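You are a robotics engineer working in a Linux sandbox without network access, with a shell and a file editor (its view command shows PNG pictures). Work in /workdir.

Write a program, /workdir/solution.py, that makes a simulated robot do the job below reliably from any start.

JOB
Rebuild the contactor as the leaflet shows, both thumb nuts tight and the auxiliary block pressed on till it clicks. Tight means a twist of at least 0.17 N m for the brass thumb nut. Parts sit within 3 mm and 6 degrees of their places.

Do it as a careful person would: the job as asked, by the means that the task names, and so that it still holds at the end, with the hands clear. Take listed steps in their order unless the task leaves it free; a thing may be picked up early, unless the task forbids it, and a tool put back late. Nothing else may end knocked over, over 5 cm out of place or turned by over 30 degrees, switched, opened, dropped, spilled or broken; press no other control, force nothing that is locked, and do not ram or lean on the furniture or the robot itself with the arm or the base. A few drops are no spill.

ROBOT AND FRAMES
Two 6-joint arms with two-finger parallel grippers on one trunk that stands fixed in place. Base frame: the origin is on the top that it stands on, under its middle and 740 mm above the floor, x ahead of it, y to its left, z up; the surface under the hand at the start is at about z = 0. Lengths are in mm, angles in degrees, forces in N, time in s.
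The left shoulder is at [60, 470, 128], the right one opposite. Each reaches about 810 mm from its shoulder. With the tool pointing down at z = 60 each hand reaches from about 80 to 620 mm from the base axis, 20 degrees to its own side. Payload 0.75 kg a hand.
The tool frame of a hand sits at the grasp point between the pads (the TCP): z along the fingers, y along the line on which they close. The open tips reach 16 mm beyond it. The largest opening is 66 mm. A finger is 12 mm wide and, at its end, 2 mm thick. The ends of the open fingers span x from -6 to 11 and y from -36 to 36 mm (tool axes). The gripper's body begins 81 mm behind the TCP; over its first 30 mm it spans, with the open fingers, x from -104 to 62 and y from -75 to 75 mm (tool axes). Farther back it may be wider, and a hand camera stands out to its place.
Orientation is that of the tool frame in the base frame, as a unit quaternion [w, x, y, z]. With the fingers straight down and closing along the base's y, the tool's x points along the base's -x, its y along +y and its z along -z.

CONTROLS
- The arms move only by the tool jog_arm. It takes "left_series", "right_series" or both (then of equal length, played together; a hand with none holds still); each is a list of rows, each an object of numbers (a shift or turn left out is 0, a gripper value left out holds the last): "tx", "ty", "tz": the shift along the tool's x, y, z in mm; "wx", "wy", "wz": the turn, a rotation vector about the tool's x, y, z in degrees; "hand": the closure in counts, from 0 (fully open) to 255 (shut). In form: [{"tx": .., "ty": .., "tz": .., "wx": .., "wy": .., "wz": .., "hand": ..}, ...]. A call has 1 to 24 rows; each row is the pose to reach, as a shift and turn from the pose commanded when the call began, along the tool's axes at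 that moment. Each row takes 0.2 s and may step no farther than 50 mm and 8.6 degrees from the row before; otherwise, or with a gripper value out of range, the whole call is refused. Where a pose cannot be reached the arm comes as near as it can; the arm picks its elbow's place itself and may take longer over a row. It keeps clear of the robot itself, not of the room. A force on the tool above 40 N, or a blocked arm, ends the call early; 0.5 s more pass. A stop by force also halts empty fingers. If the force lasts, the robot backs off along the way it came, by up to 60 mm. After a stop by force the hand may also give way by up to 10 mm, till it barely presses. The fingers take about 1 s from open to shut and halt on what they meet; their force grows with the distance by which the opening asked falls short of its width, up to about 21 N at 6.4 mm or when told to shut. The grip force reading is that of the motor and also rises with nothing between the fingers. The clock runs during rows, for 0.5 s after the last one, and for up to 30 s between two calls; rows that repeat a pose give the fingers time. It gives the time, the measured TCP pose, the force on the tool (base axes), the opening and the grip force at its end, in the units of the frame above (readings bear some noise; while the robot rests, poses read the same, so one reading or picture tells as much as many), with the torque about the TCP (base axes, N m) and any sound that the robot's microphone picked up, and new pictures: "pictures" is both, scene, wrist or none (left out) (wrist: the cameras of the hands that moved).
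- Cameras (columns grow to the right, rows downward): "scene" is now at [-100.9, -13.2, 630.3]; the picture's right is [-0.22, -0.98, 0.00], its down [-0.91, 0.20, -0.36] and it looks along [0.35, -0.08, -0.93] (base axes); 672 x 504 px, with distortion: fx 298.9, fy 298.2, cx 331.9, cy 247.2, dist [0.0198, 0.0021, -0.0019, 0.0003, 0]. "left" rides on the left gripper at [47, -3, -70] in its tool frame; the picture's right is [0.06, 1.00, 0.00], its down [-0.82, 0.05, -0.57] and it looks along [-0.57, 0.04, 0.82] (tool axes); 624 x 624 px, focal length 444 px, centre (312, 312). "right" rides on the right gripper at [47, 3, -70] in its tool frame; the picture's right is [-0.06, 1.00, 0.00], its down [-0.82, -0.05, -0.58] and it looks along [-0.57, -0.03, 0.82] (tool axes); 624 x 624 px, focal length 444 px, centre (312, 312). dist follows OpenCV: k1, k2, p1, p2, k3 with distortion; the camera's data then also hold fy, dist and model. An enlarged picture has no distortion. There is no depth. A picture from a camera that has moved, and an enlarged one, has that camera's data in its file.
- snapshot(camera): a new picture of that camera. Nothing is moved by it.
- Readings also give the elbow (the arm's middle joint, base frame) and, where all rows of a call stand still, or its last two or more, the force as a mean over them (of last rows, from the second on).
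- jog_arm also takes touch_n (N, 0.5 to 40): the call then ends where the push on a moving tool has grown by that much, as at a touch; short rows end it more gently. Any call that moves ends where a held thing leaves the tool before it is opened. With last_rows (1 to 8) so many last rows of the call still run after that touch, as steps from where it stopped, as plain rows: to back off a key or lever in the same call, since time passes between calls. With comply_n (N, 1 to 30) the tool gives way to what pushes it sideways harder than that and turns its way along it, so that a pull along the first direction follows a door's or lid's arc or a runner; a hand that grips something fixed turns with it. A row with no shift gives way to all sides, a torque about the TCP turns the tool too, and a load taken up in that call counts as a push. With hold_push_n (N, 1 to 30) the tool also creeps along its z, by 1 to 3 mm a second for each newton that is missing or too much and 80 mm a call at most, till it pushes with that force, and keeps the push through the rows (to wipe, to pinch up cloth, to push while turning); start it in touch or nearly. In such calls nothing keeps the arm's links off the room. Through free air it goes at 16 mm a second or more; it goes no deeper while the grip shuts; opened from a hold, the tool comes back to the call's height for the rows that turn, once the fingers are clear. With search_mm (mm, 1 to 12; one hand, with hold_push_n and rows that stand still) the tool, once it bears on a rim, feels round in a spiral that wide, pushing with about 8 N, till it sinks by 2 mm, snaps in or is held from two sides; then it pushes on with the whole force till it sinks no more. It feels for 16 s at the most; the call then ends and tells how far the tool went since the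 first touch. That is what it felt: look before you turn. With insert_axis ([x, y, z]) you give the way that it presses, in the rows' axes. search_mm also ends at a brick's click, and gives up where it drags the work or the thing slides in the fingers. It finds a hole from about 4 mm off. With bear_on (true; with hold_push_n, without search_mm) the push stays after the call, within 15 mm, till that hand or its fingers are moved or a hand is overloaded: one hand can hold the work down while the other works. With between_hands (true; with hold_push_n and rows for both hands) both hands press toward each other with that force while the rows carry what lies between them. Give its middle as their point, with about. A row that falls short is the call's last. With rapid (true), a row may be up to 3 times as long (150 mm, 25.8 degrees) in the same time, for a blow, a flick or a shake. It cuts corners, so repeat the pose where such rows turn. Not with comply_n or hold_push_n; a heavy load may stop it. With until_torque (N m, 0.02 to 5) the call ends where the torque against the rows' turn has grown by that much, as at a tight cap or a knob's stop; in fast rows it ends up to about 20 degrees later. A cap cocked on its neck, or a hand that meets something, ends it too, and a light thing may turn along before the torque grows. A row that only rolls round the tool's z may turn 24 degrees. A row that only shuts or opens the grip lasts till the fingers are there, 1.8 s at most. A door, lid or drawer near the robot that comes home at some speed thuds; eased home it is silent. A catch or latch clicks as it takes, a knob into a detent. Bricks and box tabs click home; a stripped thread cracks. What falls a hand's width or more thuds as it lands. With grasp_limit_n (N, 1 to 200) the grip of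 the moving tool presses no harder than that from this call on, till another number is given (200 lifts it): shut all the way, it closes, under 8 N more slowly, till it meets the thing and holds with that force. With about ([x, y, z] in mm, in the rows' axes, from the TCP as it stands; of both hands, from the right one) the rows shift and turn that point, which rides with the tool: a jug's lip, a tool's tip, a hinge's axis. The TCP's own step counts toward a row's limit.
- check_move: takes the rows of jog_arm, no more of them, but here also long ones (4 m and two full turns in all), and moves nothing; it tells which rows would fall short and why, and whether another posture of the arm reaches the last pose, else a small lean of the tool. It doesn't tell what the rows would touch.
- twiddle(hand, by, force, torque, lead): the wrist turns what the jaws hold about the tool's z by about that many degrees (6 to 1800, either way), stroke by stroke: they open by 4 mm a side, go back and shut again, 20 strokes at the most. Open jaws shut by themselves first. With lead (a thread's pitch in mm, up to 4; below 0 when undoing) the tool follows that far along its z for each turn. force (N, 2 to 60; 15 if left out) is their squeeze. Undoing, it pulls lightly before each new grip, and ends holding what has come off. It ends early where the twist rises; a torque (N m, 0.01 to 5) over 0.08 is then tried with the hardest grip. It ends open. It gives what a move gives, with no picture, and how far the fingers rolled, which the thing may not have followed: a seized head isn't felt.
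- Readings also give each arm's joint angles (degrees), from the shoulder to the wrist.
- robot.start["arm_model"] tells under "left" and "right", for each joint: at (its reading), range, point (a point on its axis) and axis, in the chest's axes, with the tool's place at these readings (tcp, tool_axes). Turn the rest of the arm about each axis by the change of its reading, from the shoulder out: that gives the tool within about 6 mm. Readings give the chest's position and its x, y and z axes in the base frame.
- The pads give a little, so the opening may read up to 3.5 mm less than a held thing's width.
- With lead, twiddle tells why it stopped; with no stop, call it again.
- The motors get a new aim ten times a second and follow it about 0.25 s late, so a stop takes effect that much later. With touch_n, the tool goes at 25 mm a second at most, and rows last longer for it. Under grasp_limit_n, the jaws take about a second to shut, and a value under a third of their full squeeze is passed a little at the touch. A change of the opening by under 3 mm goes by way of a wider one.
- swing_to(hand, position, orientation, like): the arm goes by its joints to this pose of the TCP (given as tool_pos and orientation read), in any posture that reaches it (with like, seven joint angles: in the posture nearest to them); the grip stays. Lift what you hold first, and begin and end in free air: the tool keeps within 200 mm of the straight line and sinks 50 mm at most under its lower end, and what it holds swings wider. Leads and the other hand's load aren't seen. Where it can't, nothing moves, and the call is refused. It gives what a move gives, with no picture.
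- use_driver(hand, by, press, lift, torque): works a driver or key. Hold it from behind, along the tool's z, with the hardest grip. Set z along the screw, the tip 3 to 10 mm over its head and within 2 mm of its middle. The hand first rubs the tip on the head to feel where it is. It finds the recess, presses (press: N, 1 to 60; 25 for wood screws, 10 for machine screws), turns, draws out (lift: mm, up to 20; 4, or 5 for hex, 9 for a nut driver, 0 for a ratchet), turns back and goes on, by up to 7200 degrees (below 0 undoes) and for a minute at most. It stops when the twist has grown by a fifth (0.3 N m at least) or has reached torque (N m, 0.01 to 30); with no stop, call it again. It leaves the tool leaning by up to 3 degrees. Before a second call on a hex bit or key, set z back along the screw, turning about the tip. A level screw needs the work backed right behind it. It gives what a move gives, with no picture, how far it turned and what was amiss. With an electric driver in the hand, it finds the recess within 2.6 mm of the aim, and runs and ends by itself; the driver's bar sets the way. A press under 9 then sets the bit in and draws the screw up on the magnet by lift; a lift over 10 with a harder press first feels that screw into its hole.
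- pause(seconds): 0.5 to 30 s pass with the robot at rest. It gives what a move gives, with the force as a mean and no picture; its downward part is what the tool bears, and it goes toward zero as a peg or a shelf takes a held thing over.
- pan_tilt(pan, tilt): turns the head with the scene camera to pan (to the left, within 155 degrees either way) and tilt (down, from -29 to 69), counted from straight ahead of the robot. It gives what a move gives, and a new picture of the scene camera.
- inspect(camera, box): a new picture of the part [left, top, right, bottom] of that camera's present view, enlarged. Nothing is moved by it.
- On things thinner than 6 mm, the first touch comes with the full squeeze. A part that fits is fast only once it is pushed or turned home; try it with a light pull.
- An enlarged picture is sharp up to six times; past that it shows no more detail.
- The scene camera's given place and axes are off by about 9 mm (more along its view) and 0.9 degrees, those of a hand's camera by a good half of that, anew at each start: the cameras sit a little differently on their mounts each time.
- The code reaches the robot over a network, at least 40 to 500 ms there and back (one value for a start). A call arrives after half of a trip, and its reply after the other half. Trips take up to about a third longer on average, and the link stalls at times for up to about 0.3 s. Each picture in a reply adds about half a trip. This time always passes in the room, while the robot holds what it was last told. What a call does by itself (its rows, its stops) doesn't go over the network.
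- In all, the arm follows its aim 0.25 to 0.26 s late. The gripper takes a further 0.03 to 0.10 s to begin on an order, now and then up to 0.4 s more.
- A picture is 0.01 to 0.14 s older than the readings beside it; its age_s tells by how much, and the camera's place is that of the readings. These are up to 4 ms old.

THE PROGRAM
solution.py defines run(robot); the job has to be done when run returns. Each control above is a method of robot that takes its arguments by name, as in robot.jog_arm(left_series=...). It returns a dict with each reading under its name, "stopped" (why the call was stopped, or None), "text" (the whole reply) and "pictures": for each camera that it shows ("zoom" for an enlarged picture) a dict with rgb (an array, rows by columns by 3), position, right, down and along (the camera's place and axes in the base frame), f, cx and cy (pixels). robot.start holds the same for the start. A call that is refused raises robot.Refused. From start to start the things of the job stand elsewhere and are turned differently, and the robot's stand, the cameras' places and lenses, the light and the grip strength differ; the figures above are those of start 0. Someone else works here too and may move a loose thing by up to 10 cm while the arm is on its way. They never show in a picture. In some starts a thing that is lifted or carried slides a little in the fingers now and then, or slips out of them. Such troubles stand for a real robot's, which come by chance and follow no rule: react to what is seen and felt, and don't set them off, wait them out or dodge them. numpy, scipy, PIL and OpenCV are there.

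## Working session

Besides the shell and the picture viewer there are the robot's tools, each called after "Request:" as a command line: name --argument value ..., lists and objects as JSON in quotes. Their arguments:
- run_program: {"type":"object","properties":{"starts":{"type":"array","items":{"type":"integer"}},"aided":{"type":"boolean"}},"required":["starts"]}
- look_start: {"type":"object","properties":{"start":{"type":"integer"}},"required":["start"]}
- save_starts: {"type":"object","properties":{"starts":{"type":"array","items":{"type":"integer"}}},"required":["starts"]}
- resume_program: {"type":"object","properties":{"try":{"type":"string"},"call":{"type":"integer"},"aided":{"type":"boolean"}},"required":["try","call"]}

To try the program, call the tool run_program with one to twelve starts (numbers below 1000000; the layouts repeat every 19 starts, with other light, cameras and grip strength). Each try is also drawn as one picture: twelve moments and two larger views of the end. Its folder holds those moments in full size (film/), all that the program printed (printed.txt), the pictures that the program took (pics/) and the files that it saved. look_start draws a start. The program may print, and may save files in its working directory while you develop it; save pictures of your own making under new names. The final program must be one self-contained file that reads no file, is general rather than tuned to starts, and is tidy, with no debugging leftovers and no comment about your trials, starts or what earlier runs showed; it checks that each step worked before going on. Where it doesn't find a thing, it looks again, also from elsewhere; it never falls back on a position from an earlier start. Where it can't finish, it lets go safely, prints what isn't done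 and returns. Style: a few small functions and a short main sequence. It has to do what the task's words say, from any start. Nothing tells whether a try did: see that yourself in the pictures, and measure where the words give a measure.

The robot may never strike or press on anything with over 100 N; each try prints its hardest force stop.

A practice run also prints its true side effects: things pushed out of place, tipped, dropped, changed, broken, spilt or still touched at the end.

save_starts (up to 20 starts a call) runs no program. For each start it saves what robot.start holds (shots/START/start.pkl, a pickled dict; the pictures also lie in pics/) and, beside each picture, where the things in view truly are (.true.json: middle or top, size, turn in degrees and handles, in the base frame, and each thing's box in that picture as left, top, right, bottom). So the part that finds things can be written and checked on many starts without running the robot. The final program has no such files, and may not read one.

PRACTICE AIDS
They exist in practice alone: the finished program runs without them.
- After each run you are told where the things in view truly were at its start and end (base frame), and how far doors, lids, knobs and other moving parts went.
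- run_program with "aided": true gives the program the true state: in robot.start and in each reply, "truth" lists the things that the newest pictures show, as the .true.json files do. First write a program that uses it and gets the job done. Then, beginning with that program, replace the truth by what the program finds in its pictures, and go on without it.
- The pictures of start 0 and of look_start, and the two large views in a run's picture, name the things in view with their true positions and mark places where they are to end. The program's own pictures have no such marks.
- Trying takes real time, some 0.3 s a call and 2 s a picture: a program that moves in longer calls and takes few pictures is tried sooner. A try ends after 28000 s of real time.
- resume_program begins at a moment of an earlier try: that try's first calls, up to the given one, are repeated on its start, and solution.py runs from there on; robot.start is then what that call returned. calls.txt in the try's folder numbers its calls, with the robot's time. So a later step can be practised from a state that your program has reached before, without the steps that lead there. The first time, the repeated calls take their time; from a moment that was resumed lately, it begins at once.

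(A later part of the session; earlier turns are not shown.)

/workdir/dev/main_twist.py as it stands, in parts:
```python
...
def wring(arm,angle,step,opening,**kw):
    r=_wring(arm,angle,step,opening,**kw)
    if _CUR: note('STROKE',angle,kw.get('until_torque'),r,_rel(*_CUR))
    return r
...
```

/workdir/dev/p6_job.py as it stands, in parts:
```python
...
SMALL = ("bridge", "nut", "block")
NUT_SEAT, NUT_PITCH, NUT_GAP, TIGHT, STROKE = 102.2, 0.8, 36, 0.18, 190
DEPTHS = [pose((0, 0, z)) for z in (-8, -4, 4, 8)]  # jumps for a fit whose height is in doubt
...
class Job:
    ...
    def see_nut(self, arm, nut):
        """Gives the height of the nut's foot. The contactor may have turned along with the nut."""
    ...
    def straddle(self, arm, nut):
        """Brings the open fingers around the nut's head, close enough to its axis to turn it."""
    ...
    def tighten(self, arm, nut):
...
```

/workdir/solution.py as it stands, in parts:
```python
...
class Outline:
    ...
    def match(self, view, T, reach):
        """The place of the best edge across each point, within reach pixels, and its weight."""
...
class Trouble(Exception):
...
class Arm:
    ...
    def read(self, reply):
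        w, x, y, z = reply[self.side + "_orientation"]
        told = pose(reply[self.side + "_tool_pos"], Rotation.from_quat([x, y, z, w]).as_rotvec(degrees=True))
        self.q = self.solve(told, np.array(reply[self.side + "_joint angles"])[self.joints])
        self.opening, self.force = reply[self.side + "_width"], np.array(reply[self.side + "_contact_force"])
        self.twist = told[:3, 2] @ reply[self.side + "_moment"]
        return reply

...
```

```bash
cd /workdir; sed -n 291,600p dev/p6_job.py
```

```text
        arm.load = inv(arm.pose) @ part.pose
        arm.load[1, 3] = 0
        arm.draw_up(12)
        arm.move(arm.off_foot(raised(arm.pose, 38)), 60)
        self.see_held(arm, arm.look())

    def put_down(self, arm, spot, tipped=np.eye(4)):
        """Lowers the held part onto a free spot of a board till it touches, and lets go."""
        part = arm.held
        ways = part.flips() if part.lie[1] != -90 and tilt_of(tipped) < 45 else [tipped]
        goal = min([spot @ way @ inv(arm.load) for way in ways], key=lambda T: strain(arm, part, T))
        goal = raised(goal, spot[2, 3] - carry(goal @ arm.load, part.shape.corners)[:, 2].min())
        self.travel(arm, raised(goal, 25))
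        arm.sink(raised(goal, -15))
        arm.relax()
        self.let_go(arm, 60)
        part.pose = spot

    def let_go(self, arm, height=CLEAR + 25):
        if arm.shut:
            arm.grip(arm.opening + 10)
        arm.move(raised(arm.pose, 25), 40)
        arm.rise(height, 80)
        arm.grip(FULL_OPENING)

    def check_aim(self, arm, contactor=True):
        view = arm.look()
        self.see_held(arm, view)
        if contactor:
            self.see_contactor(arm, view, [arm.held])
        arm.held.pose = arm.pose @ arm.load

    def take_aim(self, arm):
        """Checks the aim, and that the part is still held well enough to be put in."""
        self.check_aim(arm)
        slip = six(inv(pose((0, 0, FINGER_TIP))) @ arm.load @ arm.hold @ pose((0, 0, FINGER_TIP)))
        if abs(slip[0]) > 5 or slip[2] > 5.5 or abs(slip[4]) > 9:
            raise Trouble(f"the {arm.held.kind} has slid in the fingers")

    def place(self, arm, part, seat):
        """Brings the held part over the contactor and lowers it onto its seat, in the base's frame."""
        (_, _, slide, push, over, _), top = SEATS[part.kind], CLEAR - seat[2, 3]
        blind = part.kind in ("deck", "hood")  # they hide the contactor from the camera when right over it

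        def cost(way):
            T = self.base.pose @ way @ inv(arm.load)
            return strain(arm, part, raised(T, top)) + 300 * (part.round and self.stud_in_way(T))

        seat = min([seat @ flip for flip in part.flips()], key=cost)

        def at(height, aside=(0, 0)):
            return self.base.pose @ seat @ pose((*aside, height)) @ inv(arm.load)

        self.travel(arm, shifted(at(top + 5), (0, 150 * arm.sign, 0)))
        for aside in TRIES:
            lookouts = [at(top, (0, y)) for y in ((-55, 55) if blind else (0,))]
            arm.settle(min(lookouts, key=lambda T: norm(arm.to_wrist(T))))
            self.take_aim(arm)
            if blind:
                arm.settle(at(top))
            elif top > slide + 20:
                arm.sink(at(slide + 12))
                self.take_aim(arm)
            part.clicked = False
            arm.sink(at(slide + 4, aside), within=0.6)
            if arm.sink(at(slide - 3.5, aside), push, play=0.3, patience=3):
                arm.sink(at(-3, aside), push, play=1, patience=2)
                if part.kind == "block" and not part.clicked:
                    arm.sink(at(-5, aside), 2 * push, play=1, patience=3)
            self.check_aim(arm, not blind)
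            note("seen", inv(self.base.pose @ seat) @ part.pose)
            if part.clicked if part.kind == "block" else (inv(self.base.pose @ seat) @ part.pose)[2, 3] < over:
                return
            arm.draw_up(12)
            arm.rise(at(top)[2, 3], 60)
        raise Trouble(f"the {part.kind} would not go in")

    def is_seated(self, arm, part, seat):
        """Looks whether the part shows on its seat."""
        depth = np.clip((inv(self.base.pose @ seat) @ part.pose)[2, 3], -5 * part.round, 0)
        trial = Part(part.kind, raised(self.base.pose @ seat, depth))
        view = arm.look()
        self.see_contactor(arm, view, [trial])
        T, _, quality = find(view, [trial], [1.5, 1.5, 2, 1.5, 1.5, 1.5], self.built, PERCHES)
        miss = inv(self.base.pose @ seat) @ view.eye @ T
        note("seated", quality, miss)
        rise, tilt = 3 if part.kind in SMALL else 2, SEATS[part.kind][-1]
        if quality < 0.45 or norm(miss[:2, 3]) > 3 or miss[2, 3] > rise or tilt_of(miss) > tilt:
            return False
        part.lay(self.base.pose @ seat @ level(raised(miss, depth - miss[2, 3])), UPRIGHT)
        return part.clicked or part.kind != "block"

    def fit(self, part, along):
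        """Puts a part on its seat, from wherever it has got to."""
        if part in self.built:
            self.built.remove(part)
            self.loose.append(part)
        seat, lost, part.lost = self.seat_of(part.kind, along), part.lost, True
        near = apart(part.pose, self.base.pose) < 100
        if not (lost and near and self.is_seated(self.hover(self.base.pose @ seat), part, seat)):
            if lost:
                self.find_again(part)
            for _ in range(4):
                if part.lie != UPRIGHT:
                    self.turn_over(part)
            arm = self.take_turn(part.pose, self.base.pose @ seat)
            if part.kind == "nut" and arm.reach(self.base.pose @ seat) > SURE_REACH:
                self.hand_over(arm, part)
                arm = self.take_turn(self.base.pose @ seat)
            self.pick(arm, part, self.best_hold(arm, part, seat))
            self.place(arm, part, seat)
            self.let_go(arm)
            if not self.is_seated(arm, part, seat):
                raise Trouble(f"the {part.kind} is not on its seat")
        self.loose.remove(part)
        self.built.append(part)
        if part.kind == "nut":
            self.tighten(self.take_turn(part.pose), part)

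    def hand_over(self, arm, nut):
        """Lays a nut on the hood, between its window and a free stud, where the other arm can take it."""
        first = all(part.kind != "nut" for part in self.built)
        spot = min([pose((x, 0, NUT_SEAT)) for x in (29, -29)[:1 + first]], key=lambda T: arm.reach(self.base.pose @ T))
        self.pick(arm, nut, self.best_hold(arm, nut, spot))
        self.place(arm, nut, spot)
        self.let_go(arm)
        nut.pose = level(nut.pose)

    def take_turn(self, *poses):
        """Gives the arm that is nearest to some poses, once the other one is out of the way."""
        arm = self.nearest_arm(*poses)
        for other in self.arms:
            if other is not arm:
                other.go_home()
        return arm

    # Getting over mishaps

    def insist(self, step, *arguments):
        """Tries a step till it works. After a mishap the hands back off and the head has a new look."""
        for attempt in range(10):
            try:
                if attempt:
                    self.back_off()
                    self.find_contactor()
                return step(*arguments)
            except Trouble as trouble:
                print(f"Mishap: {trouble}.")
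                _tr(self.robot, "mishap", *[getattr(part, "kind", "base") for part in arguments[:1]])
        raise Trouble("too many mishaps")

    def back_off(self):
        """Puts down what the hands hold and parks them."""
        for arm in self.arms:
            if arm.held:
                part, spot = arm.held, arm.picked_at
                arm.move(raised(arm.pose, 15), 20)
                self.put_down(arm, self.bench(arm, part) if part.kind in SMALL or spot[2, 3] > 20 else level(spot))
            elif not arm.is_home():
                self.let_go(arm, CLEAR + 40)
            arm.go_home()

    def hover(self, T):
        """Brings the nearest hand over a pose, for a look. Gives its arm."""
        arm = self.take_turn(T)
        height = max(T[2, 3] + 80, CLEAR + 35 if apart(T, self.base.pose) < 130 else 0)
        lean = np.clip((NEAR_FOOT - arm.reach(T)) / 3.5, 0, 25)
        over = pose((*T[:2, 3], height), (0, 0, yaw_to(T[:3, 3], arm.points[0]))) @ DOWN @ pose(turn=(0, lean, 0))
        self.travel(arm, arm.off_foot(over))
        return arm

    def examine(self, part, T, wide=False):
        """Has a close look at a place. True if the part is there, and then it is known how it lies."""
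        view, others = self.hover(T).look(), self.all_but(part)
        _keep(self, view, part, T)
        steps = (-80, 0, 80) if wide else (0,)
        for score, sighted in sightings(view, part, [T[:3, 3] + (x, y, 0) for x in steps for y in steps], others):
            note("sighted", score, sighted)
            if score > 0.3 and apart(sighted, T) < 40:
                part.pose = sighted
                return make_out(view, part, others)
            if score > 0.4 and wide and within_reach(sighted):
                return self.examine(part, sighted)
        return False

    def find_again(self, part):
        """Looks for a part: on the contactor if it was there, then from the head, then all over from the hands."""
        last = part.pose
        hits = sightings(self.overview, part, TABLE, self.all_but(part))
        note("from the head", [(round(float(score), 2), six(T)[[0, 1, 2, 5]]) for score, T in hits])
        places = [(T, False) for score, T in hits if score > 0.35 and within_reach(T)]
        if apart(last, self.base.pose) < 100:
            top = max(other.pose[2, 3] + (other is not self.base) * other.shape.high[2] for other in self.built)
            places[:0] = [(last, False), (raised(last, top - last[2, 3]), False)]
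        places += [(T, True) for T in sorted(map(pose, LOOKOUTS), key=lambda T: apart(T, last))]
        if not any(self.examine(part, *place) for place in places):
            part.pose = last
            raise Trouble(f"the {part.kind} is nowhere to be seen")

    def bench(self, arm, part):
        """A free spot on the arm's board, turned so that the hand has room to lean along its x."""
        others = [other for other in self.loose if other is not part]
        middle = np.mean(arm.spots, 0)

        def cost(T):
            return (sum(300 * (apart(T, other.pose) < 55) for other in others) + norm(T[:2, 3] - middle)
                    + sum(100 * (apart(T @ pose((-135, 0, 0)), other.pose) < 60) for other in others))

        return min([pose((*spot, 10), (0, 0, yaw_to(spot, arm.points[0]) + turn * arm.sign))
                    for spot in [middle, *arm.spots] for turn in (90, -90)], key=cost)

    def turn_over(self, part):
        """Takes a fallen part to a free spot and tips it there by a quarter turn, toward upright."""
        arm = self.take_turn(part.pose)
        bench = self.bench(arm, part)
        if apart(part.pose, bench) > 20 or abs(wrap(yaw_of(part.pose) - yaw_of(bench))) > 25:
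            self.pick(arm, part, self.best_hold(arm, part))
            self.put_down(arm, bench)
        self.pick(arm, part, part.hold(33))
        self.put_down(arm, level(arm.picked_at), part.hold(-47) @ arm.load)
        if not self.examine(part, part.pose):
            raise Trouble(f"the {part.kind} has rolled off")

    # Tightening

    def over_nut(self, arm, nut, tips):
        """The tool's pose at the start of a stroke, with the fingertips so far over the nut's foot."""
        yaw = yaw_to(nut.pose[:3, 3], arm.points[0]) + 65 * arm.sign + STROKE / 2
        return pose(nut.pose[:3, 3], (0, 0, yaw)) @ pose((-0.3, 0, tips + FINGER_TIP)) @ DOWN

    def see_nut(self, arm, nut):
        """Gives the height of the nut's foot. The contactor may have turned along with the nut."""
        view, axis = arm.look(), inv(self.base.pose) @ nut.pose
        self.see_contactor(arm, view, jumps=[axis @ pose(turn=(0, 0, -turn)) @ inv(axis) for turn in range(6, 37, 6)])
        self.see_part(view, nut, [0.5, 0.5, 1, 0.1, 0.1, 0.01])
        nut.pose = level(nut.pose)
        note("nut", inv(self.base.pose) @ nut.pose, inv(self.over_nut(arm, nut, 5)) @ arm.pose, arm.slack)
        return nut.pose[2, 3]

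    def straddle(self, arm, nut):
        """Brings the open fingers around the nut's head, close enough to its axis to turn it."""
        for _ in range(5):
            miss = (inv(arm.pose) @ self.over_nut(arm, nut, 5))[:3, 3]
            if abs(miss[0]) < 1.3 and abs(miss[1]) < 2 and abs(miss[2]) < 2.5:
                return
            if miss[2] < -1:
                arm.draw_up(4 - miss[2])
            arm.sink(self.over_nut(arm, nut, 5), within=0.8)
            self.see_nut(arm, nut)

    def run_down(self, arm, nut):
        """Turns a nut down its stud, stroke by stroke, till it bears on the hood."""
        for stroke in range(30):
            self.straddle(arm, nut)
            met = arm.wring(STROKE, 10, NUT_GAP, until_torque=0.12)
            if not met and stroke % 3 < 2:
                nut.pose = raised(nut.pose, -NUT_PITCH * STROKE / 360)
            elif self.see_nut(arm, nut) < NUT_SEAT + 1 and met:
                return
        raise Trouble("a nut did not run down")

    def wrench(self, arm, nut):
        """Tightens a nut in short, brisk strokes; in long or slow ones it would creep out of the pads."""
        for _ in range(8):
            self.straddle(arm, nut)
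            tight = arm.wring(29, 15, NUT_GAP, until_torque=TIGHT)
            self.see_nut(arm, nut)
            if tight:  # a wrist that is stopped springs back, so a stroke without a stop comes last
                self.straddle(arm, nut)
                arm.wring(24, 10, NUT_GAP)
                self.see_nut(arm, nut)
                return
        raise Trouble("a nut did not get tight")

    def tighten(self, arm, nut):
        arm.grip(NUT_GAP)
        arm.move(shifted(self.over_nut(arm, nut, 40), (0, 120 * arm.sign, 0)))
        arm.settle(self.over_nut(arm, nut, 30))
        self.see_nut(arm, nut)
        self.run_down(arm, nut)
        self.wrench(arm, nut)
        self.let_go(arm)
```

```bash
cd /workdir; cat dev/main_twist.py; echo ------; cat dev/main_dev.py; echo -----; cat dev/sum.py; ls; python3 -m pyflakes --version; python3 -m pycodestyle --version
```

```text
def _rel(job,nut):
    tr=job.robot.snapshot(camera='scene').get('truth',[])
    b=[t for t in tr if 'base' in t['name']]; n=[t for t in tr if 'nut' in t['name'] and norm(np.array(t['centre'][:2])-nut.pose[:2,3])<25]
    return (int(wrap(n[0]['yaw']-b[0]['yaw'])),int(b[0]['yaw']),[int(v) for v in b[0]['centre'][:2]],n[0]['foot_top_z'][0]) if b and n else None
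_run_down=Job.run_down; _wrench=Job.wrench; _wring=Arm.wring; _CUR=[]
def run_down(job,arm,nut):
    note('PUT ON',_rel(job,nut)); _run_down(job,arm,nut); note('DOWN',_rel(job,nut))
def wring(arm,angle,step,opening,**kw):
    r=_wring(arm,angle,step,opening,**kw)
    if _CUR: note('STROKE',angle,kw.get('until_torque'),r,_rel(*_CUR))
    return r
def wrench(job,arm,nut):
    _CUR[:]=[job,nut]
    try:
        job._k=getattr(job,'_k',0)+1
        if job._k==1 and CAL:
            job.straddle(arm,nut); arm.wring(-35,10,NUT_GAP); job.see_nut(arm,nut)
            for lev in (0.02,0.06,0.1,0.14,0.18):
                job.straddle(arm,nut); arm.wring(44,2,NUT_GAP,until_torque=lev); job.see_nut(arm,nut)
        _wrench(job,arm,nut)
    finally: _CUR[:]=[]
Job.run_down=run_down; Job.wrench=wrench; Arm.wring=wring; CAL=True
_run=run
def run(robot):
    robot=_Spy(robot)
    try:
        _run(robot)
    finally:
        _pk.dump(_LOG,open('log.pkl','wb'))
        print(' '*2500)
------
_run=run
def _before(robot): pass
def run(robot):
    robot=_Spy(robot)
    try:
        _run(robot)
    finally:
        _pk.dump(_LOG,open('log.pkl','wb'))
        print(' '*2500)
-----
import sys,re,pickle
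for R in sys.argv[1:]:
    out=[]
    try: L=pickle.load(open(R+'/log.pkl','rb')); F=max(max(r.get('left_finger_force',0),r.get('right_finger_force',0)) for _,_,r in L)
    except Exception: F=None
    for l in open(R+'/printed.txt'):
        w=l.split()
        if not w: continue
        if len(w)>2 and w[1]=='=====': out.append('|%s %s:'%(w[0],w[2]))
        elif len(w)>2 and w[1]=='seen': out.append(re.findall(r'-?\d+\.\d*',l.split('seen')[1])[2][:4])
        elif len(w)>2 and w[1]=='seated':
            v=[float(x) for x in re.findall(r'-?\d+\.\d*',l.split('seated')[1])]; out.append('S(%.2f %.1f %.1f)'%(v[0],v[3],(v[4]**2+v[5]**2)**.5))
        elif w[0] in('Mishap:','Given','The'): out.append('<<'+l.strip()+'>>')
        elif len(w)>2 and w[1] in('PUT','DOWN'): out.append(w[1]+l.split(w[1])[1].strip().replace('ON','').replace(' ',''))
        elif len(w)>2 and w[1]=='STROKE': out.append('%s/%s%s'%(w[3],w[4][0],''.join(w[5:7]).replace('(','=')))
        elif len(w)>2 and w[1]=='STOPPED' and 'torque' not in l: out.append('<<%s STOP %s>>'%(w[0],' '.join(w[3:14])))
    print(R,F,' '.join(out))
__pycache__
build.sh
dev
dev_v1
dev_v2
dev_v3
dev_v4
dev_v5
dev_v6
mont.py
pics
runs
shots
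solution.py
start0
python3.13: No module named pyflakes
python3.13: No module named pycodestyle
```

```bash
cd /workdir; cp -r dev dev_v7
python3 - <<'E'
p='dev/p6_job.py'; s=open(p).read()
old=s[s.index('    def wrench(self'):s.index('    def tighten(self')]
new='''    def brisk_stroke(self, arm, nut, step, **options):
        """A short stroke; in a long or slow one a tight nut would creep out of the pads."""
        self.straddle(arm, nut)
        stopped = arm.wring(29, step, NUT_GAP, **options)
        self.see_nut(arm, nut)
        return stopped

    def wrench(self, arm, nut):
        """Tightens a nut till the wrist feels the twist that is asked for."""
        if not any(self.brisk_stroke(arm, nut, 15, until_torque=TIGHT) for _ in range(12)):
            raise Trouble("a nut did not get tight")
        for _ in range(3):  # a wrist that is stopped springs back, so strokes without a stop come last
            self.brisk_stroke(arm, nut, 10)

'''
s=s.replace(old,new).replace("102.2, 0.8, 36, 0.18, 190","102.2, 0.8, 36, 0.17, 190")
open(p,'w').write(s)
p='dev/main_twist.py'; s=open(p).read().replace('CAL=True','CAL=False'); open(p,'w').write(s)
E
cat > final.py <<'E'
import glob,re,ast,sys
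src=''.join(open(p).read() for p in sorted(glob.glob('/workdir/dev/p[0-9]_*.py')))
lines=[l for l in src.split('\n') if not re.match(r'\s*(note|_tr|_keep)\(',l)]
src='\n'.join(lines)
src=re.sub(r'\n{4,}','\n\n\n',src)
tree=ast.parse(src)
names=[n.id for n in ast.walk(tree) if isinstance(n,ast.Name) and isinstance(n.ctx,ast.Load)]+[n.attr for n in ast.walk(tree) if isinstance(n,ast.Attribute) and isinstance(n.ctx,ast.Load)]
defs=[n.name for n in ast.walk(tree) if isinstance(n,(ast.FunctionDef,ast.ClassDef))]+[n.id for n in ast.walk(tree) if isinstance(n,ast.Name) and isinstance(n.ctx,ast.Store)]+[n.attr for n in ast.walk(tree) if isinstance(n,ast.Attribute) and isinstance(n.ctx,ast.Store)]
print('unused:',sorted({d for d in defs if d not in names}))
import builtins
args=[a.arg for n in ast.walk(tree) if isinstance(n,ast.arguments) for a in n.args+n.kwonlyargs+[x for x in (n.vararg,n.kwarg) if x]]
print('undefined:',sorted({n.id for n in ast.walk(tree) if isinstance(n,ast.Name) and n.id not in defs+args and not hasattr(builtins,n.id)}))
print('long:',[i+1 for i,l in enumerate(src.split('\n')) if len(l)>120], 'lines',src.count('\n'))
open(sys.argv[1] if len(sys.argv)>1 else '/workdir/solution.py','w').write(src)
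E
python3 final.py /tmp/final.py; ./build.sh dev/main_twist.py '_SAVE=False'
```

```text
unused: ['_', '__init__', 'run', 'twist']
undefined: ['Rotation', 'cv2', 'inv', 'np', 'refusal', 'trouble']
long: [457, 468, 847, 1018] lines 1397
```

Request:
run_program --starts '[19,20,21,22,23,24,26,27]' --aided true

```text
start 19: the program ran to its end; ended at 1335 s after 874 calls; force stops 0; side effects: none; picture: runs/036_start19/film.png
truly, at the start (base frame, mm): contactor base middle [181.0, -48.0, 57.0], turned -88.0 degrees; iron core middle [18.0, 160.0, 28.0], turned -98.0 degrees; yellow coil middle [86.0, 135.0, 21.0], turned -112.0 degrees; red armature middle [163.0, 130.0, 31.0], turned -108.0 degrees; brown contact deck middle [12.0, -236.0, 16.0], turned -89.0 degrees; grey arc hood middle [102.0, -239.0, 25.0], turned -96.0 degrees; copper contact bridge middle [41.0, 253.0, 15.0], turned -99.0 degrees; copper contact bridge middle [111.0, 235.0, 15.0], turned -116.0 degrees; copper contact bridge middle [181.0, 218.0, 15.0], turned -95.0 degrees; brass thumb nut middle [7.0, -338.0, 18.0], turned -92.0 degrees; brass thumb nut middle [69.0, -340.0, 18.0], turned -92.0 degrees; white auxiliary block middle [149.0, -334.0, 27.0], turned -84.0 degrees; contactor leaflet middle [395.0, -181.0, 133.0], turned -87.0 degrees; magnet board middle [99.0, 189.0, 5.0], turned -104.0 degrees; housing board middle [79.0, -270.0, 9.0], turned -92.0 degrees
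truly, at the end (base frame, mm): contactor base middle [172.0, -44.0, 57.0], turned -98.0 degrees; yellow coil middle [173.0, -45.0, 36.0], turned -98.0 degrees; red armature middle [172.0, -44.0, 74.0], turned -98.0 degrees; brown contact deck middle [173.0, -45.0, 76.0], turned -98.0 degrees; grey arc hood middle [172.0, -45.0, 94.0], turned -98.0 degrees; copper contact bridge middle [173.0, -45.0, 91.0], turned -98.0 degrees; copper contact bridge middle [170.0, -66.0, 91.0], turned -98.0 degrees; brass thumb nut middle [178.0, 1.0, 109.0], turned 146.0 degrees; brass thumb nut middle [166.0, -90.0, 109.0], turned -133.0 degrees; white auxiliary block middle [172.0, -45.0, 118.0], turned -98.0 degrees; magnet board middle [99.0, 188.0, 5.0], turned -104.0 degrees; housing board middle [79.0, -270.0, 9.0], turned -92.0 degrees; contactor leaflet middle [395.0, -181.0, 133.0], turned -87.0 degrees

start 20: the program ran to its end; ended at 1346 s after 897 calls; force stops 0; side effects: none; picture: runs/036_start20/film.png
truly, at the start (base frame, mm): contactor base middle [142.0, -1.0, 57.0], turned -71.0 degrees; iron core middle [-7.0, 213.0, 28.0], turned -86.0 degrees; yellow coil middle [65.0, 204.0, 21.0], turned -100.0 degrees; red armature middle [141.0, 215.0, 31.0], turned -96.0 degrees; brown contact deck middle [32.0, -191.0, 16.0], turned -106.0 degrees; grey arc hood middle [117.0, -220.0, 25.0], turned -113.0 degrees; copper contact bridge middle [-4.0, 309.0, 15.0], turned -87.0 degrees; copper contact bridge middle [68.0, 307.0, 15.0], turned -104.0 degrees; copper contact bridge middle [140.0, 305.0, 15.0], turned -83.0 degrees; brass thumb nut middle [-3.0, -287.0, 18.0], turned -109.0 degrees; brass thumb nut middle [56.0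, -307.0, 18.0], turned -109.0 degrees; white auxiliary block middle [134.0, -325.0, 27.0], turned -101.0 degrees; contactor leaflet middle [372.0, 110.0, 133.0], turned -89.0 degrees; magnet board middle [66.0, 259.0, 5.0], turned -92.0 degrees; housing board middle [86.0, -243.0, 9.0], turned -109.0 degrees
truly, at the end (base frame, mm): contactor base middle [141.0, 3.0, 57.0], turned -71.0 degrees; yellow coil middle [141.0, 2.0, 36.0], turned -71.0 degrees; brown contact deck middle [141.0, 3.0, 76.0], turned -71.0 degrees; grey arc hood middle [141.0, 3.0, 94.0], turned -71.0 degrees; brass thumb nut middle [126.0, 46.0, 109.0], turned -30.0 degrees; brass thumb nut middle [156.0, -41.0, 109.0], turned -140.0 degrees; white auxiliary block middle [141.0, 3.0, 118.0], turned -71.0 degrees; housing board middle [86.0, -243.0, 9.0], turned -109.0 degrees; magnet board middle [67.0, 259.0, 5.0], turned -92.0 degrees; contactor leaflet middle [372.0, 110.0, 133.0], turned -89.0 degrees

start 21: the program ran to its end; ended at 1729 s after 933 calls; force stops 0; side effects: none; picture: runs/036_start21/film.png
truly, at the start (base frame, mm): contactor base middle [155.0, 38.0, 57.0], turned -117.0 degrees; iron core middle [48.0, 224.0, 28.0], turned -75.0 degrees; yellow coil middle [120.0, 228.0, 21.0], turned -89.0 degrees; red armature middle [193.0, 253.0, 31.0], turned -85.0 degrees; brown contact deck middle [92.0, -171.0, 16.0], turned -102.0 degrees; grey arc hood middle [179.0, -194.0, 25.0], turned -109.0 degrees; copper contact bridge middle [32.0, 319.0, 15.0], turned -76.0 degrees; copper contact bridge middle [103.0, 330.0, 15.0], turned -93.0 degrees; copper contact bridge middle [174.0, 342.0, 15.0], turned -72.0 degrees; brass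 thumb nut middle [64.0, -269.0, 18.0], turned -105.0 degrees; brass thumb nut middle [123.0, -285.0, 18.0], turned -105.0 degrees; white auxiliary block middle [203.0, -298.0, 27.0], turned -97.0 degrees; magnet board middle [111.0, 283.0, 5.0], turned -81.0 degrees; housing board middle [149.0, -219.0, 9.0], turned -105.0 degrees
truly, at the end (base frame, mm): contactor base middle [150.0, 50.0, 57.0], turned -115.0 degrees; yellow coil middle [150.0, 49.0, 36.0], turned -115.0 degrees; brown contact deck middle [151.0, 51.0, 76.0], turned -115.0 degrees; grey arc hood middle [151.0, 51.0, 94.0], turned -115.0 degrees; brass thumb nut middle [169.0, 92.0, 109.0], turned -115.0 degrees; brass thumb nut middle [131.0, 9.0, 109.0], turned -115.0 degrees; white auxiliary block middle [151.0, 51.0, 118.0], turned -115.0 degrees; housing board middle [150.0, -219.0, 9.0], turned -105.0 degrees; magnet board middle [109.0, 282.0, 5.0], turned -81.0 degrees; contactor leaflet middle [473.0, 58.0, 133.0], turned -99.0 degrees

start 22: the program ran to its end; ended at 1439 s after 901 calls; force stops 0; side effects: none; picture: runs/036_start22/film.png
truly, at the start (base frame, mm): contactor base middle [158.0, 60.0, 57.0], turned -75.0 degrees; iron core middle [40.0, 226.0, 28.0], turned -84.0 degrees; yellow coil middle [112.0, 219.0, 21.0], turned -98.0 degrees; red armature middle [188.0, 231.0, 31.0], turned -94.0 degrees; brown contact deck middle [70.0, -180.0, 16.0], turned -90.0 degrees; grey arc hood middle [160.0, -185.0, 25.0], turned -97.0 degrees; copper contact bridge middle [41.0, 322.0, 15.0], turned -85.0 degrees; copper contact bridge middle [113.0, 322.0, 15.0], turned -102.0 degrees; copper contact bridge middle [185.0, 321.0, 15.0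], turned -81.0 degrees; brass thumb nut middle [63.0, -282.0, 18.0], turned -93.0 degrees; brass thumb nut middle [125.0, -285.0, 18.0], turned -93.0 degrees; white auxiliary block middle [205.0, -281.0, 27.0], turned -85.0 degrees; contactor leaflet middle [461.0, 98.0, 133.0], turned -95.0 degrees; magnet board middle [113.0, 274.0, 5.0], turned -90.0 degrees; housing board middle [136.0, -216.0, 9.0], turned -93.0 degrees
truly, at the end (base frame, mm): contactor base middle [159.0, 65.0, 57.0], turned -77.0 degrees; yellow coil middle [159.0, 64.0, 36.0], turned -77.0 degrees; brown contact deck middle [159.0, 65.0, 76.0], turned -77.0 degrees; grey arc hood middle [159.0, 65.0, 94.0], turned -77.0 degrees; brass thumb nut middle [148.0, 110.0, 109.0], turned 117.0 degrees; brass thumb nut middle [169.0, 20.0, 109.0], turned -113.0 degrees; white auxiliary block middle [159.0, 65.0, 118.0], turned -77.0 degrees; housing board middle [137.0, -216.0, 9.0], turned -93.0 degrees; magnet board middle [113.0, 274.0, 5.0], turned -90.0 degrees; contactor leaflet middle [461.0, 98.0, 133.0], turned -95.0 degrees

start 23: the program ran to its end; ended at 1411 s after 919 calls; force stops 0; side effects: none; picture: runs/036_start23/film.png
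truly, at the start (base frame, mm): contactor base middle [126.0, -4.0, 57.0], turned 90.0 degrees; iron core middle [199.0, -203.0, 28.0], turned 91.0 degrees; yellow coil middle [128.0, -190.0, 21.0], turned 77.0 degrees; red armature middle [51.0, -196.0, 31.0], turned 81.0 degrees; brown contact deck middle [187.0, 195.0, 16.0], turned 84.0 degrees; grey arc hood middle [98.0, 210.0, 25.0], turned 77.0 degrees; copper contact bridge middle [191.0, -299.0, 15.0], turned 90.0 degrees; copper contact bridge middle [119.0, -293.0, 15.0], turned 73.0 degrees; copper contact bridge middle [47.0, -286.0, 15.0], turned 94.0 degrees; brass thumb nut middle [205.0, 295.0, 18.0], turned 81.0 degrees; brass thumb nut middle [144.0, 305.0, 18.0], turned 81.0 degrees; white auxiliary block middle [64.0, 311.0, 27.0], turned 89.0 degrees; magnet board middle [123.0, -245.0, 5.0], turned 85.0 degrees; housing board middle [125.0, 238.0, 9.0], turned 81.0 degrees
truly, at the end (base frame, mm): contactor base middle [124.0, 1.0, 57.0], turned 89.0 degrees; yellow coil middle [124.0, 2.0, 36.0], turned 89.0 degrees; red armature middle [124.0, 1.0, 74.0], turned 89.0 degrees; brown contact deck middle [125.0, 1.0, 76.0], turned 89.0 degrees; grey arc hood middle [125.0, 1.0, 94.0], turned 89.0 degrees; copper contact bridge middle [125.0, 2.0, 91.0], turned 89.0 degrees; copper contact bridge middle [125.0, 23.0, 91.0], turned 89.0 degrees; brass thumb nut middle [125.0, 47.0, 109.0], turned 28.0 degrees; brass thumb nut middle [124.0, -45.0, 109.0], turned -87.0 degrees; white auxiliary block middle [125.0, 1.0, 118.0], turned 89.0 degrees; magnet board middle [128.0, -245.0, 5.0], turned 85.0 degrees; housing board middle [125.0, 237.0, 9.0], turned 80.0 degrees; contactor leaflet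 middle [-176.0, 51.0, 133.0], turned 91.0 degrees

start 24: the program ran to its end; ended at 2940 s after 1626 calls; force stops 0; side effects: none; picture: runs/036_start24/film.png
truly, at the start (base frame, mm): contactor base middle [198.0, 31.0, 57.0], turned -70.0 degrees; iron core middle [29.0, 235.0, 28.0], turned -87.0 degrees; yellow coil middle [100.0, 224.0, 21.0], turned -101.0 degrees; red armature middle [177.0, 233.0, 31.0], turned -97.0 degrees; brown contact deck middle [83.0, -172.0, 16.0], turned -95.0 degrees; grey arc hood middle [172.0, -185.0, 25.0], turned -102.0 degrees; copper contact bridge middle [34.0, 331.0, 15.0], turned -88.0 degrees; copper contact bridge middle [106.0, 327.0, 15.0], turned -105.0 degrees; copper contact bridge middle [177.0, 323.0, 15.0], turned -84.0 degrees; brass thumb nut middle [66.0, -273.0, 18.0], turned -98.0 degrees; brass thumb nut middle [128.0, -282.0, 18.0], turned -98.0 degrees; white auxiliary block middle [208.0, -286.0, 27.0], turned -90.0 degrees; contactor leaflet middle [479.0, 94.0, 133.0], turned -100.0 degrees; magnet board middle [103.0, 279.0, 5.0], turned -93.0 degrees; housing board middle [146.0, -214.0, 9.0], turned -98.0 degrees
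truly, at the end (base frame, mm): contactor base middle [195.0, 36.0, 57.0], turned -68.0 degrees; iron core middle [195.0, 35.0, 31.0], turned -68.0 degrees; yellow coil middle [196.0, 35.0, 36.0], turned -68.0 degrees; brown contact deck middle [195.0, 36.0, 76.0], turned -68.0 degrees; grey arc hood middle [195.0, 36.0, 94.0], turned -68.0 degrees; brass thumb nut middle [178.0, 78.0, 109.0], turned -123.0 degrees; brass thumb nut middle [128.0, -282.0, 18.0], turned -98.0 degrees; white auxiliary block middle [208.0, -286.0, 27.0], turned -90.0 degrees; housing board middle [146.0, -214.0, 9.0], turned -98.0 degrees; magnet board middle [102.0, 279.0, 5.0], turned -93.0 degrees; contactor leaflet middle [479.0, 94.0, 133.0], turned -100.0 degrees

start 26: the program ran to its end; ended at 1290 s after 856 calls; force stops 0; side effects: none; picture: runs/036_start26/film.png
truly, at the start (base frame, mm): contactor base middle [149.0, 7.0, 57.0], turned -78.0 degrees; iron core middle [3.0, 207.0, 28.0], turned -90.0 degrees; yellow coil middle [74.0, 193.0, 21.0], turned -104.0 degrees; red armature middle [151.0, 199.0, 31.0], turned -100.0 degrees; brown contact deck middle [34.0, -187.0, 16.0], turned -99.0 degrees; grey arc hood middle [122.0, -205.0, 25.0], turned -106.0 degrees; copper contact bridge middle [13.0, 302.0, 15.0], turned -91.0 degrees; copper contact bridge middle [84.0, 295.0, 15.0], turned -108.0 degrees; copper contact bridge middle [156.0, 289.0, 15.0], turned -87.0 degrees; brass thumb nut middle [11.0, -287.0, 18.0], turned -102.0 degrees; brass thumb nut middle [72.0, -299.0, 18.0], turned -102.0 degrees; white auxiliary block middle [152.0, -307.0, 27.0], turned -94.0 degrees; magnet board middle [80.0, 248.0, 5.0], turned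 -96.0 degrees; housing board middle [94.0, -232.0, 9.0], turned -102.0 degrees; contactor leaflet middle [391.0, -41.0, 133.0], turned -75.0 degrees
truly, at the end (base frame, mm): contactor base middle [150.0, 8.0, 57.0], turned -79.0 degrees; yellow coil middle [151.0, 8.0, 36.0], turned -79.0 degrees; brown contact deck middle [150.0, 9.0, 76.0], turned -79.0 degrees; grey arc hood middle [150.0, 9.0, 94.0], turned -79.0 degrees; brass thumb nut middle [159.0, -37.0, 109.0], turned -154.0 degrees; brass thumb nut middle [141.0, 54.0, 109.0], turned 108.0 degrees; white auxiliary block middle [150.0, 9.0, 118.0], turned -79.0 degrees; housing board middle [94.0, -232.0, 9.0], turned -102.0 degrees; magnet board middle [79.0, 247.0, 5.0], turned -95.0 degrees; contactor leaflet middle [391.0, -41.0, 133.0], turned -75.0 degrees

start 27: the program ran to its end; ended at 1520 s after 997 calls; force stops 0; side effects: none; picture: runs/036_start27/film.png
truly, at the start (base frame, mm): contactor base middle [150.0, 15.0, 57.0], turned -76.0 degrees; iron core middle [38.0, 236.0, 28.0], turned -90.0 degrees; yellow coil middle [109.0, 222.0, 21.0], turned -104.0 degrees; red armature middle [186.0, 228.0, 31.0], turned -100.0 degrees; brown contact deck middle [27.0, -182.0, 16.0], turned -94.0 degrees; grey arc hood middle [116.0, -193.0, 25.0], turned -101.0 degrees; copper contact bridge middle [47.0, 332.0, 15.0], turned -91.0 degrees; copper contact bridge middle [119.0, 325.0, 15.0], turned -108.0 degrees; copper contact bridge middle [191.0, 318.0, 15.0], turned -87.0 degrees; brass thumb nut middle [13.0, -283.0, 18.0], turned -97.0 degrees; brass thumb nut middle [74.0, -290.0, 18.0], turned -97.0 degrees; white auxiliary block middle [155.0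, -292.0, 27.0], turned -89.0 degrees; magnet board middle [114.0, 277.0, 5.0], turned -96.0 degrees; contactor leaflet middle [471.0, 26.0, 133.0], turned -99.0 degrees; housing board middle [91.0, -222.0, 9.0], turned -97.0 degrees
truly, at the end (base frame, mm): contactor base middle [149.0, 16.0, 57.0], turned -77.0 degrees; yellow coil middle [149.0, 15.0, 36.0], turned -77.0 degrees; brown contact deck middle [149.0, 16.0, 76.0], turned -77.0 degrees; grey arc hood middle [149.0, 16.0, 94.0], turned -77.0 degrees; brass thumb nut middle [139.0, 61.0, 109.0], turned -28.0 degrees; brass thumb nut middle [159.0, -29.0, 109.0], turned -127.0 degrees; white auxiliary block middle [149.0, 16.0, 118.0], turned -77.0 degrees; magnet board middle [114.0, 277.0, 5.0], turned -96.0 degrees; housing board middle [91.0, -222.0, 9.0], turned -97.0 degrees; contactor leaflet middle [471.0, 26.0, 133.0], turned -99.0 degrees
```

```bash
cd /workdir; python3 dev/sum.py runs/036_start* | cut -c1-2600
```

```text
runs/036_start19 32.7 |26 core: 0.2 S(0.65 0.6 0.4) |93 coil: 0.27 S(0.84 0.3 0.5) |165 armature: 0.17 S(0.76 0.0 0.9) |237 deck: -0.1 S(0.69 -0.2 0.3) |289 bridge: 0.07 S(0.73 1.5 1.1) |355 bridge: -0.1 S(0.75 1.3 1.2) |402 bridge: -1.7 S(0.71 0.9 0.3) |441 hood: -1.6 S(0.76 0.3 0.7) |503 nut: -0.7 S(0.78 0.1 0.7) PUT(-94,-88,[181,-51],107.0) DOWN(-90,-88,[180,-50],102.0) 0.17/T=-101,-88, None/F=-109,-88, None/F=-115,-90, None/F=-116,-96, |666 nut: -1.4 S(0.84 -1.3 0.2) PUT(-10,-96,[174,-42],107.0) DOWN(-9,-97,[172,-45],102.0) 0.17/T=-14,-97, None/F=-34,-97, None/F=-35,-98, None/F=-36,-98, |822 block: 0.75 S(0.73 0.8 0.5) <<The contactor is rebuilt.>>
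runs/036_start20 21.8 |25 core: 0.16 S(0.67 0.9 0.2) |96 coil: 0.16 S(0.80 0.3 0.1) |159 armature: 0.32 S(0.70 -0.0 0.2) |214 deck: 0.14 S(0.70 0.5 0.2) |265 bridge: 0.1 S(0.79 -0.3 1.1) |325 bridge: 0.67 S(0.79 0.9 0.6) |378 bridge: -0.0 S(0.82 1.2 0.9) |442 hood: -0.7 S(0.78 0.2 0.3) |503 nut: -0.8 S(0.87 -1.2 1.9) PUT(49,-71,[142,-1],107.0) DOWN(53,-71,[141,2],102.0) 0.17/F=44,-71, 0.17/F=42,-71, 0.17/F=42,-71, 0.17/T=42,-71, None/F=41,-71, None/F=41,-71, None/F=40,-71, |683 nut: 3.27 -0.7 S(0.79 -1.1 0.8) PUT(-59,-71,[140,3],107.0) DOWN(-60,-71,[141,3],102.0) 0.17/T=-68,-71, None/F=-69,-71, None/F=-69,-71, None/F=-69,-71, |840 block: 0.78 S(0.79 1.0 1.4) <<The contactor is rebuilt.>>
runs/036_start21 33.8 |26 core: 0.3 S(0.70 0.7 0.1) |100 coil: 0.03 S(0.81 0.5 0.1) |169 armature: 0.33 S(0.75 0.0 0.5) |229 deck: 0.16 S(0.69 -0.4 0.2) |297 bridge: 0.45 S(0.88 -0.5 3.8) |351 bridge: 0.62 S(0.94 -0.7 4.7) |403 bridge: 0.54 S(0.82 1.6 1.0) |472 hood: -0.9 S(0.84 0.4 0.3) |534 nut: 0.24 -0.0 S(0.85 -0.3 0.1) PUT(17,-117,[155,38],107.0) DOWN(18,-112,[152,48],102.0) 0.17/T=14,-112, None/F=1,-112, None/F=0,-112, None/F=-1,-112, |736 nut: -0.5 S(0.85 -1.0 1.2) PUT(23,-112,[152,48],107.0) DOWN(22,-114,[150,50],102.0) 0.17/T=9,-114, None/F=2,-114, None/F=1,-115, None/F=0,-115, |878 block: 0.58 S(0.65 0.8 0.2) <<The contactor is rebuilt.>>
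runs/036_start22 33.8 |26 core: 0.35 S(0.74 0.3 0.2) |107 coil: -0. S(0.82 0.1 0.2) |171 armature: 0.36 S(0.78 -0.1 0.3) |225 deck: -0.1 S(0.69 0.5 0.4) |274 bridge: 0.45 S(0.72 -0.1 0.6) |339 bridge: 0.18 S(0.82 0.7 0.3) |392 bridge: 0.26 S(0.82 0.2 0.7) |447 hood: -1.5 S(0.78 0.3 0.3) |507 nut: 0.37 -0.0 S(0.82 0.2 0.4) PUT(-149,-75,[158,60],107.0) DOWN(-146,-76,[159,62],102.0) 0.17/T=-149,-76, None/F=-162,-76, None/F=-165,-77, None/F=-165,-77, |679 nut: 4.89 5.31 -0.2 S(0.81 -0.7 0.4) PUT(-16,-77,[159,63],107.0) DOWN(-17,-77,[158,66],102.0) 0.17/T=-25,-77, None/F=-34,-77, None/F=-35,-77, None/F=-36,-77, |841 block: 0.3 S(0.71 0.8 1.1) <<The contactor is rebuilt.>>
runs/036_start23 29.9 |26 core: -0.0 S(0.68 0.5 0.4) |86 coil: 0.28 S(0.79 -0.7 0.6) |144 armature: 0.32 S(0.82 0.8 0.1) |204 deck: 0.12 S(0.68 0.1 0.1) |272 bridge: 0.05 S(0.83 -0.3 0.3) |333 bridge: 5.88 0.56 S(0.77 -0.7 0.8) |421 bridge: 0.22 S(0.82 0.2 0.8) |479 hood: -0.5 S(0.76 0.6 1.3) |530 nut: 3.65 -0.4 S(0.86 -0.8 1.6) PUT(-160,90,[126,-3],107.0) DOWN(-155,89,[126,-4],102.0) 0.17/T=-167,89, None/F=-175,89, None/F=-175,89, None/F=-176,89, |708 nut: -0.1 S(0.85 0.1 1.3) PUT(-40,89,[126,-3],107.0) DOWN(-42,89,[124,2],102.0) 0.17/T=-42,89, None/F=-54,89, None/F=-58,89, None/F=-61,89, |855 block: 1.13 S(0.70 1.0 0.3) <<The contactor is rebuilt.>>
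runs/036_start24 23.4 |26 core: 0.14 S(0.73 0.3 0.2) |99 coil: 0.15 S(0.83 -0.9 1.6) |159 armature: 0.36 S(0.74 0.1 0.4) |228 deck: -0.5 S(0.69 -0.0 0.4) |290 bridge: 0.33 S(0.86 -0.2 1.2) |342 bridge: 0.44 S(0.79 -0.3 1.0) |398 bridge: <<Mishap: the bridge is not where it was.>> 0.33 S(0.81 1.5 1.3) |463 hood: -0.7 S(0.80 0.3 0.3) |513 nut: 0.24 -0.1 S(0.84 0.0 0.6) PUT(-34,-70,[199,31],107.0) DOWN(-31,-70,[199,32],102.0) 0.17/F=-38,-70, 0.17/F=-39,-70, 0.17/F=-40,-70, 0.17/F=-40,-70, 0.17/F=-40,-70, 0.17/F=-41,-70, 0.17/F=-41,-70, 0.17/F=-41,-70, 0.17/F=-42,-70, 0.17/F=-42,-70, 0.17/F=-42,-70, 0.17/F=-43,-70, <<Mishap: a nut did not get tight.>> S(0.89 -4.9 0.5) PUT(-43,-70,[199,32],102.0) DOWN(-43,-70,[199,32],102.0) 0.17/F=-43,-70, 0.17/F=-43,-70, 0.17/F=-43,-70, 0.17/F=-43,-70, 0.17/F=-43,-70, 0.17/F=-44,-70, 0.17/F=-44,-70, 0.17/F=-44,-70, 0.17/F=-44,-70, 0.17/F=-44,-70, 0.17/F=-44,-70, 0.17/F=-45,-70, <<Mishap: a nut did not get tight.>> S(0.88 -4.8 0.3) PUT(-45,-70,[198,32],102.0) DOWN(-45,-70,[198,32],102.0) 0.17/F=-45,-70, 0.17/F=-45,-70, 0.17/F=-45,-70, 0.17/F=-45,-70, 0.17/F=-45,-70, 0.17/F=-45,-70, 0.17/F=-46,-70, 0.17/F=-46,-70, 0.17/F=-46,-70, 0.17/F=-46,-70, 0.17/F=-47,-70, 0.17/F=-47,-70, <<Mishap: a nut did not get tight.>> S(0.92 -4.9 0.2) PUT(-47,-70,[198,33],102.0) DOWN(-47,-70,[198,33],102.0) 0.17/F=-47,-70, 0.17/F=-48,-70, 0.17/F=-48,-70, 0.17/F=-48,-70, 0.17/F=-48,-70, 0.17/F=-48,-70, 0.17/F=-48,-70, 0.17/F=-48,-70, 0.17/F=-48,-70, 0.17/F=-48,-70, 0.17/F=-48,-70, 0.17/F=-48,-70, <<Mishap: a nut did not get tight.>> S(0.88 -4.8 0.3) PUT(-48,-70,[198,33],102.0) DOWN(-48,-70,[198,33],102.0) 0.17/F=-48,-70, 0.17/F=-48,-70, 0.17/F=-48,-70, 0.17/F=-48,-70, 0.17/F=-48,-70, 0.17/F=-49,-70, 0.17/F=-49,-70, 0.17/F=-50,-69, 0.17/F=-50,-69, 0.17/F=-50,-69, 0.17/F=-50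,-69, 0.17/F=-50,-69, <<Mishap: a nut did not get tight.>> S(0.88 -4.8 0.4) PUT(-50,-69,[197,34],102.0) DOWN(-50,-69,[197,34],102.0) 0.17/F=-50,-69, 0.17/F=-50,-69, 0.17/F=-50,-69, 0.17/F=-50,-69, 0.17/F=-50,-69, 0.17/F=-50,-69, 0.17/F=-51,-69, 0.17/F=-51,-69, 0.17/F=-51,-69, 0.17/F=-51,-69, 0.17/F=-50,-70, 0.17/F=-51,-70, <<Mishap: a nut did not get tight.>> S(0.88 -4.7 0.5) PUT(-51,-70,[197,34],102.0) DOWN(-52,-69,[197,34],102.0) 0.17/F=-51,-70, 0.17/F=-51,-70, 0.17/F=-51,-70, 0.17/F=-51,-70, 0.17/F=-51,-70, 0.17/F=-51,-70, 0.17/F=-51,-70, 0.17/F=-51,-70, 0.17/F=-51,-70, 0.17/F=-51,-70, 0.17/F=-51,-70, 0.17/F=-52,-70, <<Mishap: a nut did not get tight.>> S(0.91 -4.8 0.2) PUT(-52,-70,[197,34],102.0) DOWN(-52,-70,[197,34],102.0) 0.17/F=-52,-70, 0.17/F=-52,-70, 0.17/F=-52,-70, 0.17
runs/036_start26 33.8 |25 core: -0. S(0.77 0.4 0.2) |95 coil: 0.41 S(0.88 -0.1 0.8) |163 armature: <<Mishap: the armature is not where it was.>> 0.29 S(0.79 0.3 0.1) |239 deck: -0.7 S(0.71 0.1 0.1) |296 bridge: 0.21 S(0.80 0.5 1.1) |348 bridge: 0.64 S(0.84 0.7 0.5) |407 bridge: -0.0 S(0.85 0.7 0.3) |457 hood: -0.2 S(0.79 0.5 1.1) |521 nut: -0.9 S(0.87 -1.3 0.2) PUT(-155,-78,[149,6],107.0) DOWN(-149,-79,[149,7],102.0) 0.17/T=-171,-79, None/F=-172,-79, None/F=-173,-79, None/F=-173,-79, |669 nut: -0.5 S(0.82 -0.8 0.8) PUT(-55,-79,[149,7],107.0) DOWN(-57,-79,[150,8],102.0) 0.17/T=-72,-79, None/F=-73,-79, None/F=-74,-79, None/F=-75,-79, |795 block: 0.87 S(0.71 1.2 1.0) <<The contactor is rebuilt.>>
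runs/036_start27 31.9 |25 core: 0.21 S(0.68 0.4 0.1) |97 coil: <<Mishap: the coil is not where it was.>> 0.38 S(0.82 0.6 0.1) |179 armature: 0.29 S(0.73 0.3 0.2) |241 deck: 0.28 S(0.71 0.2 0.2) |291 bridge: 0.17 S(0.79 1.1 1.1) |349 bridge: 1.02 S(0.83 0.6 0.5) |397 bridge: 0.65 S(0.82 2.1 1.5) |466 hood: -1.6 S(0.80 0.4 0.2) |518 nut: 3.44 5.49 6.22 5.9 6.41 0.3 S(0.76 0.4 1.8) PUT(64,-76,[150,15],107.0) DOWN(67,-76,[150,15],102.0) 0.17/T=51,-76, None/F=50,-76, None/F=50,-76, None/F=49,-76, |773 nut: -0.6 S(0.84 -0.8 1.3) PUT(-27,-76,[149,16],107.0) DOWN(-26,-77,[149,15],102.0) 0.17/T=-43,-77, None/F=-49,-77, None/F=-50,-77, None/F=-50,-77, |941 block: 0.65 S(0.76 0.7 0.6) <<The contactor is rebuilt.>>
```

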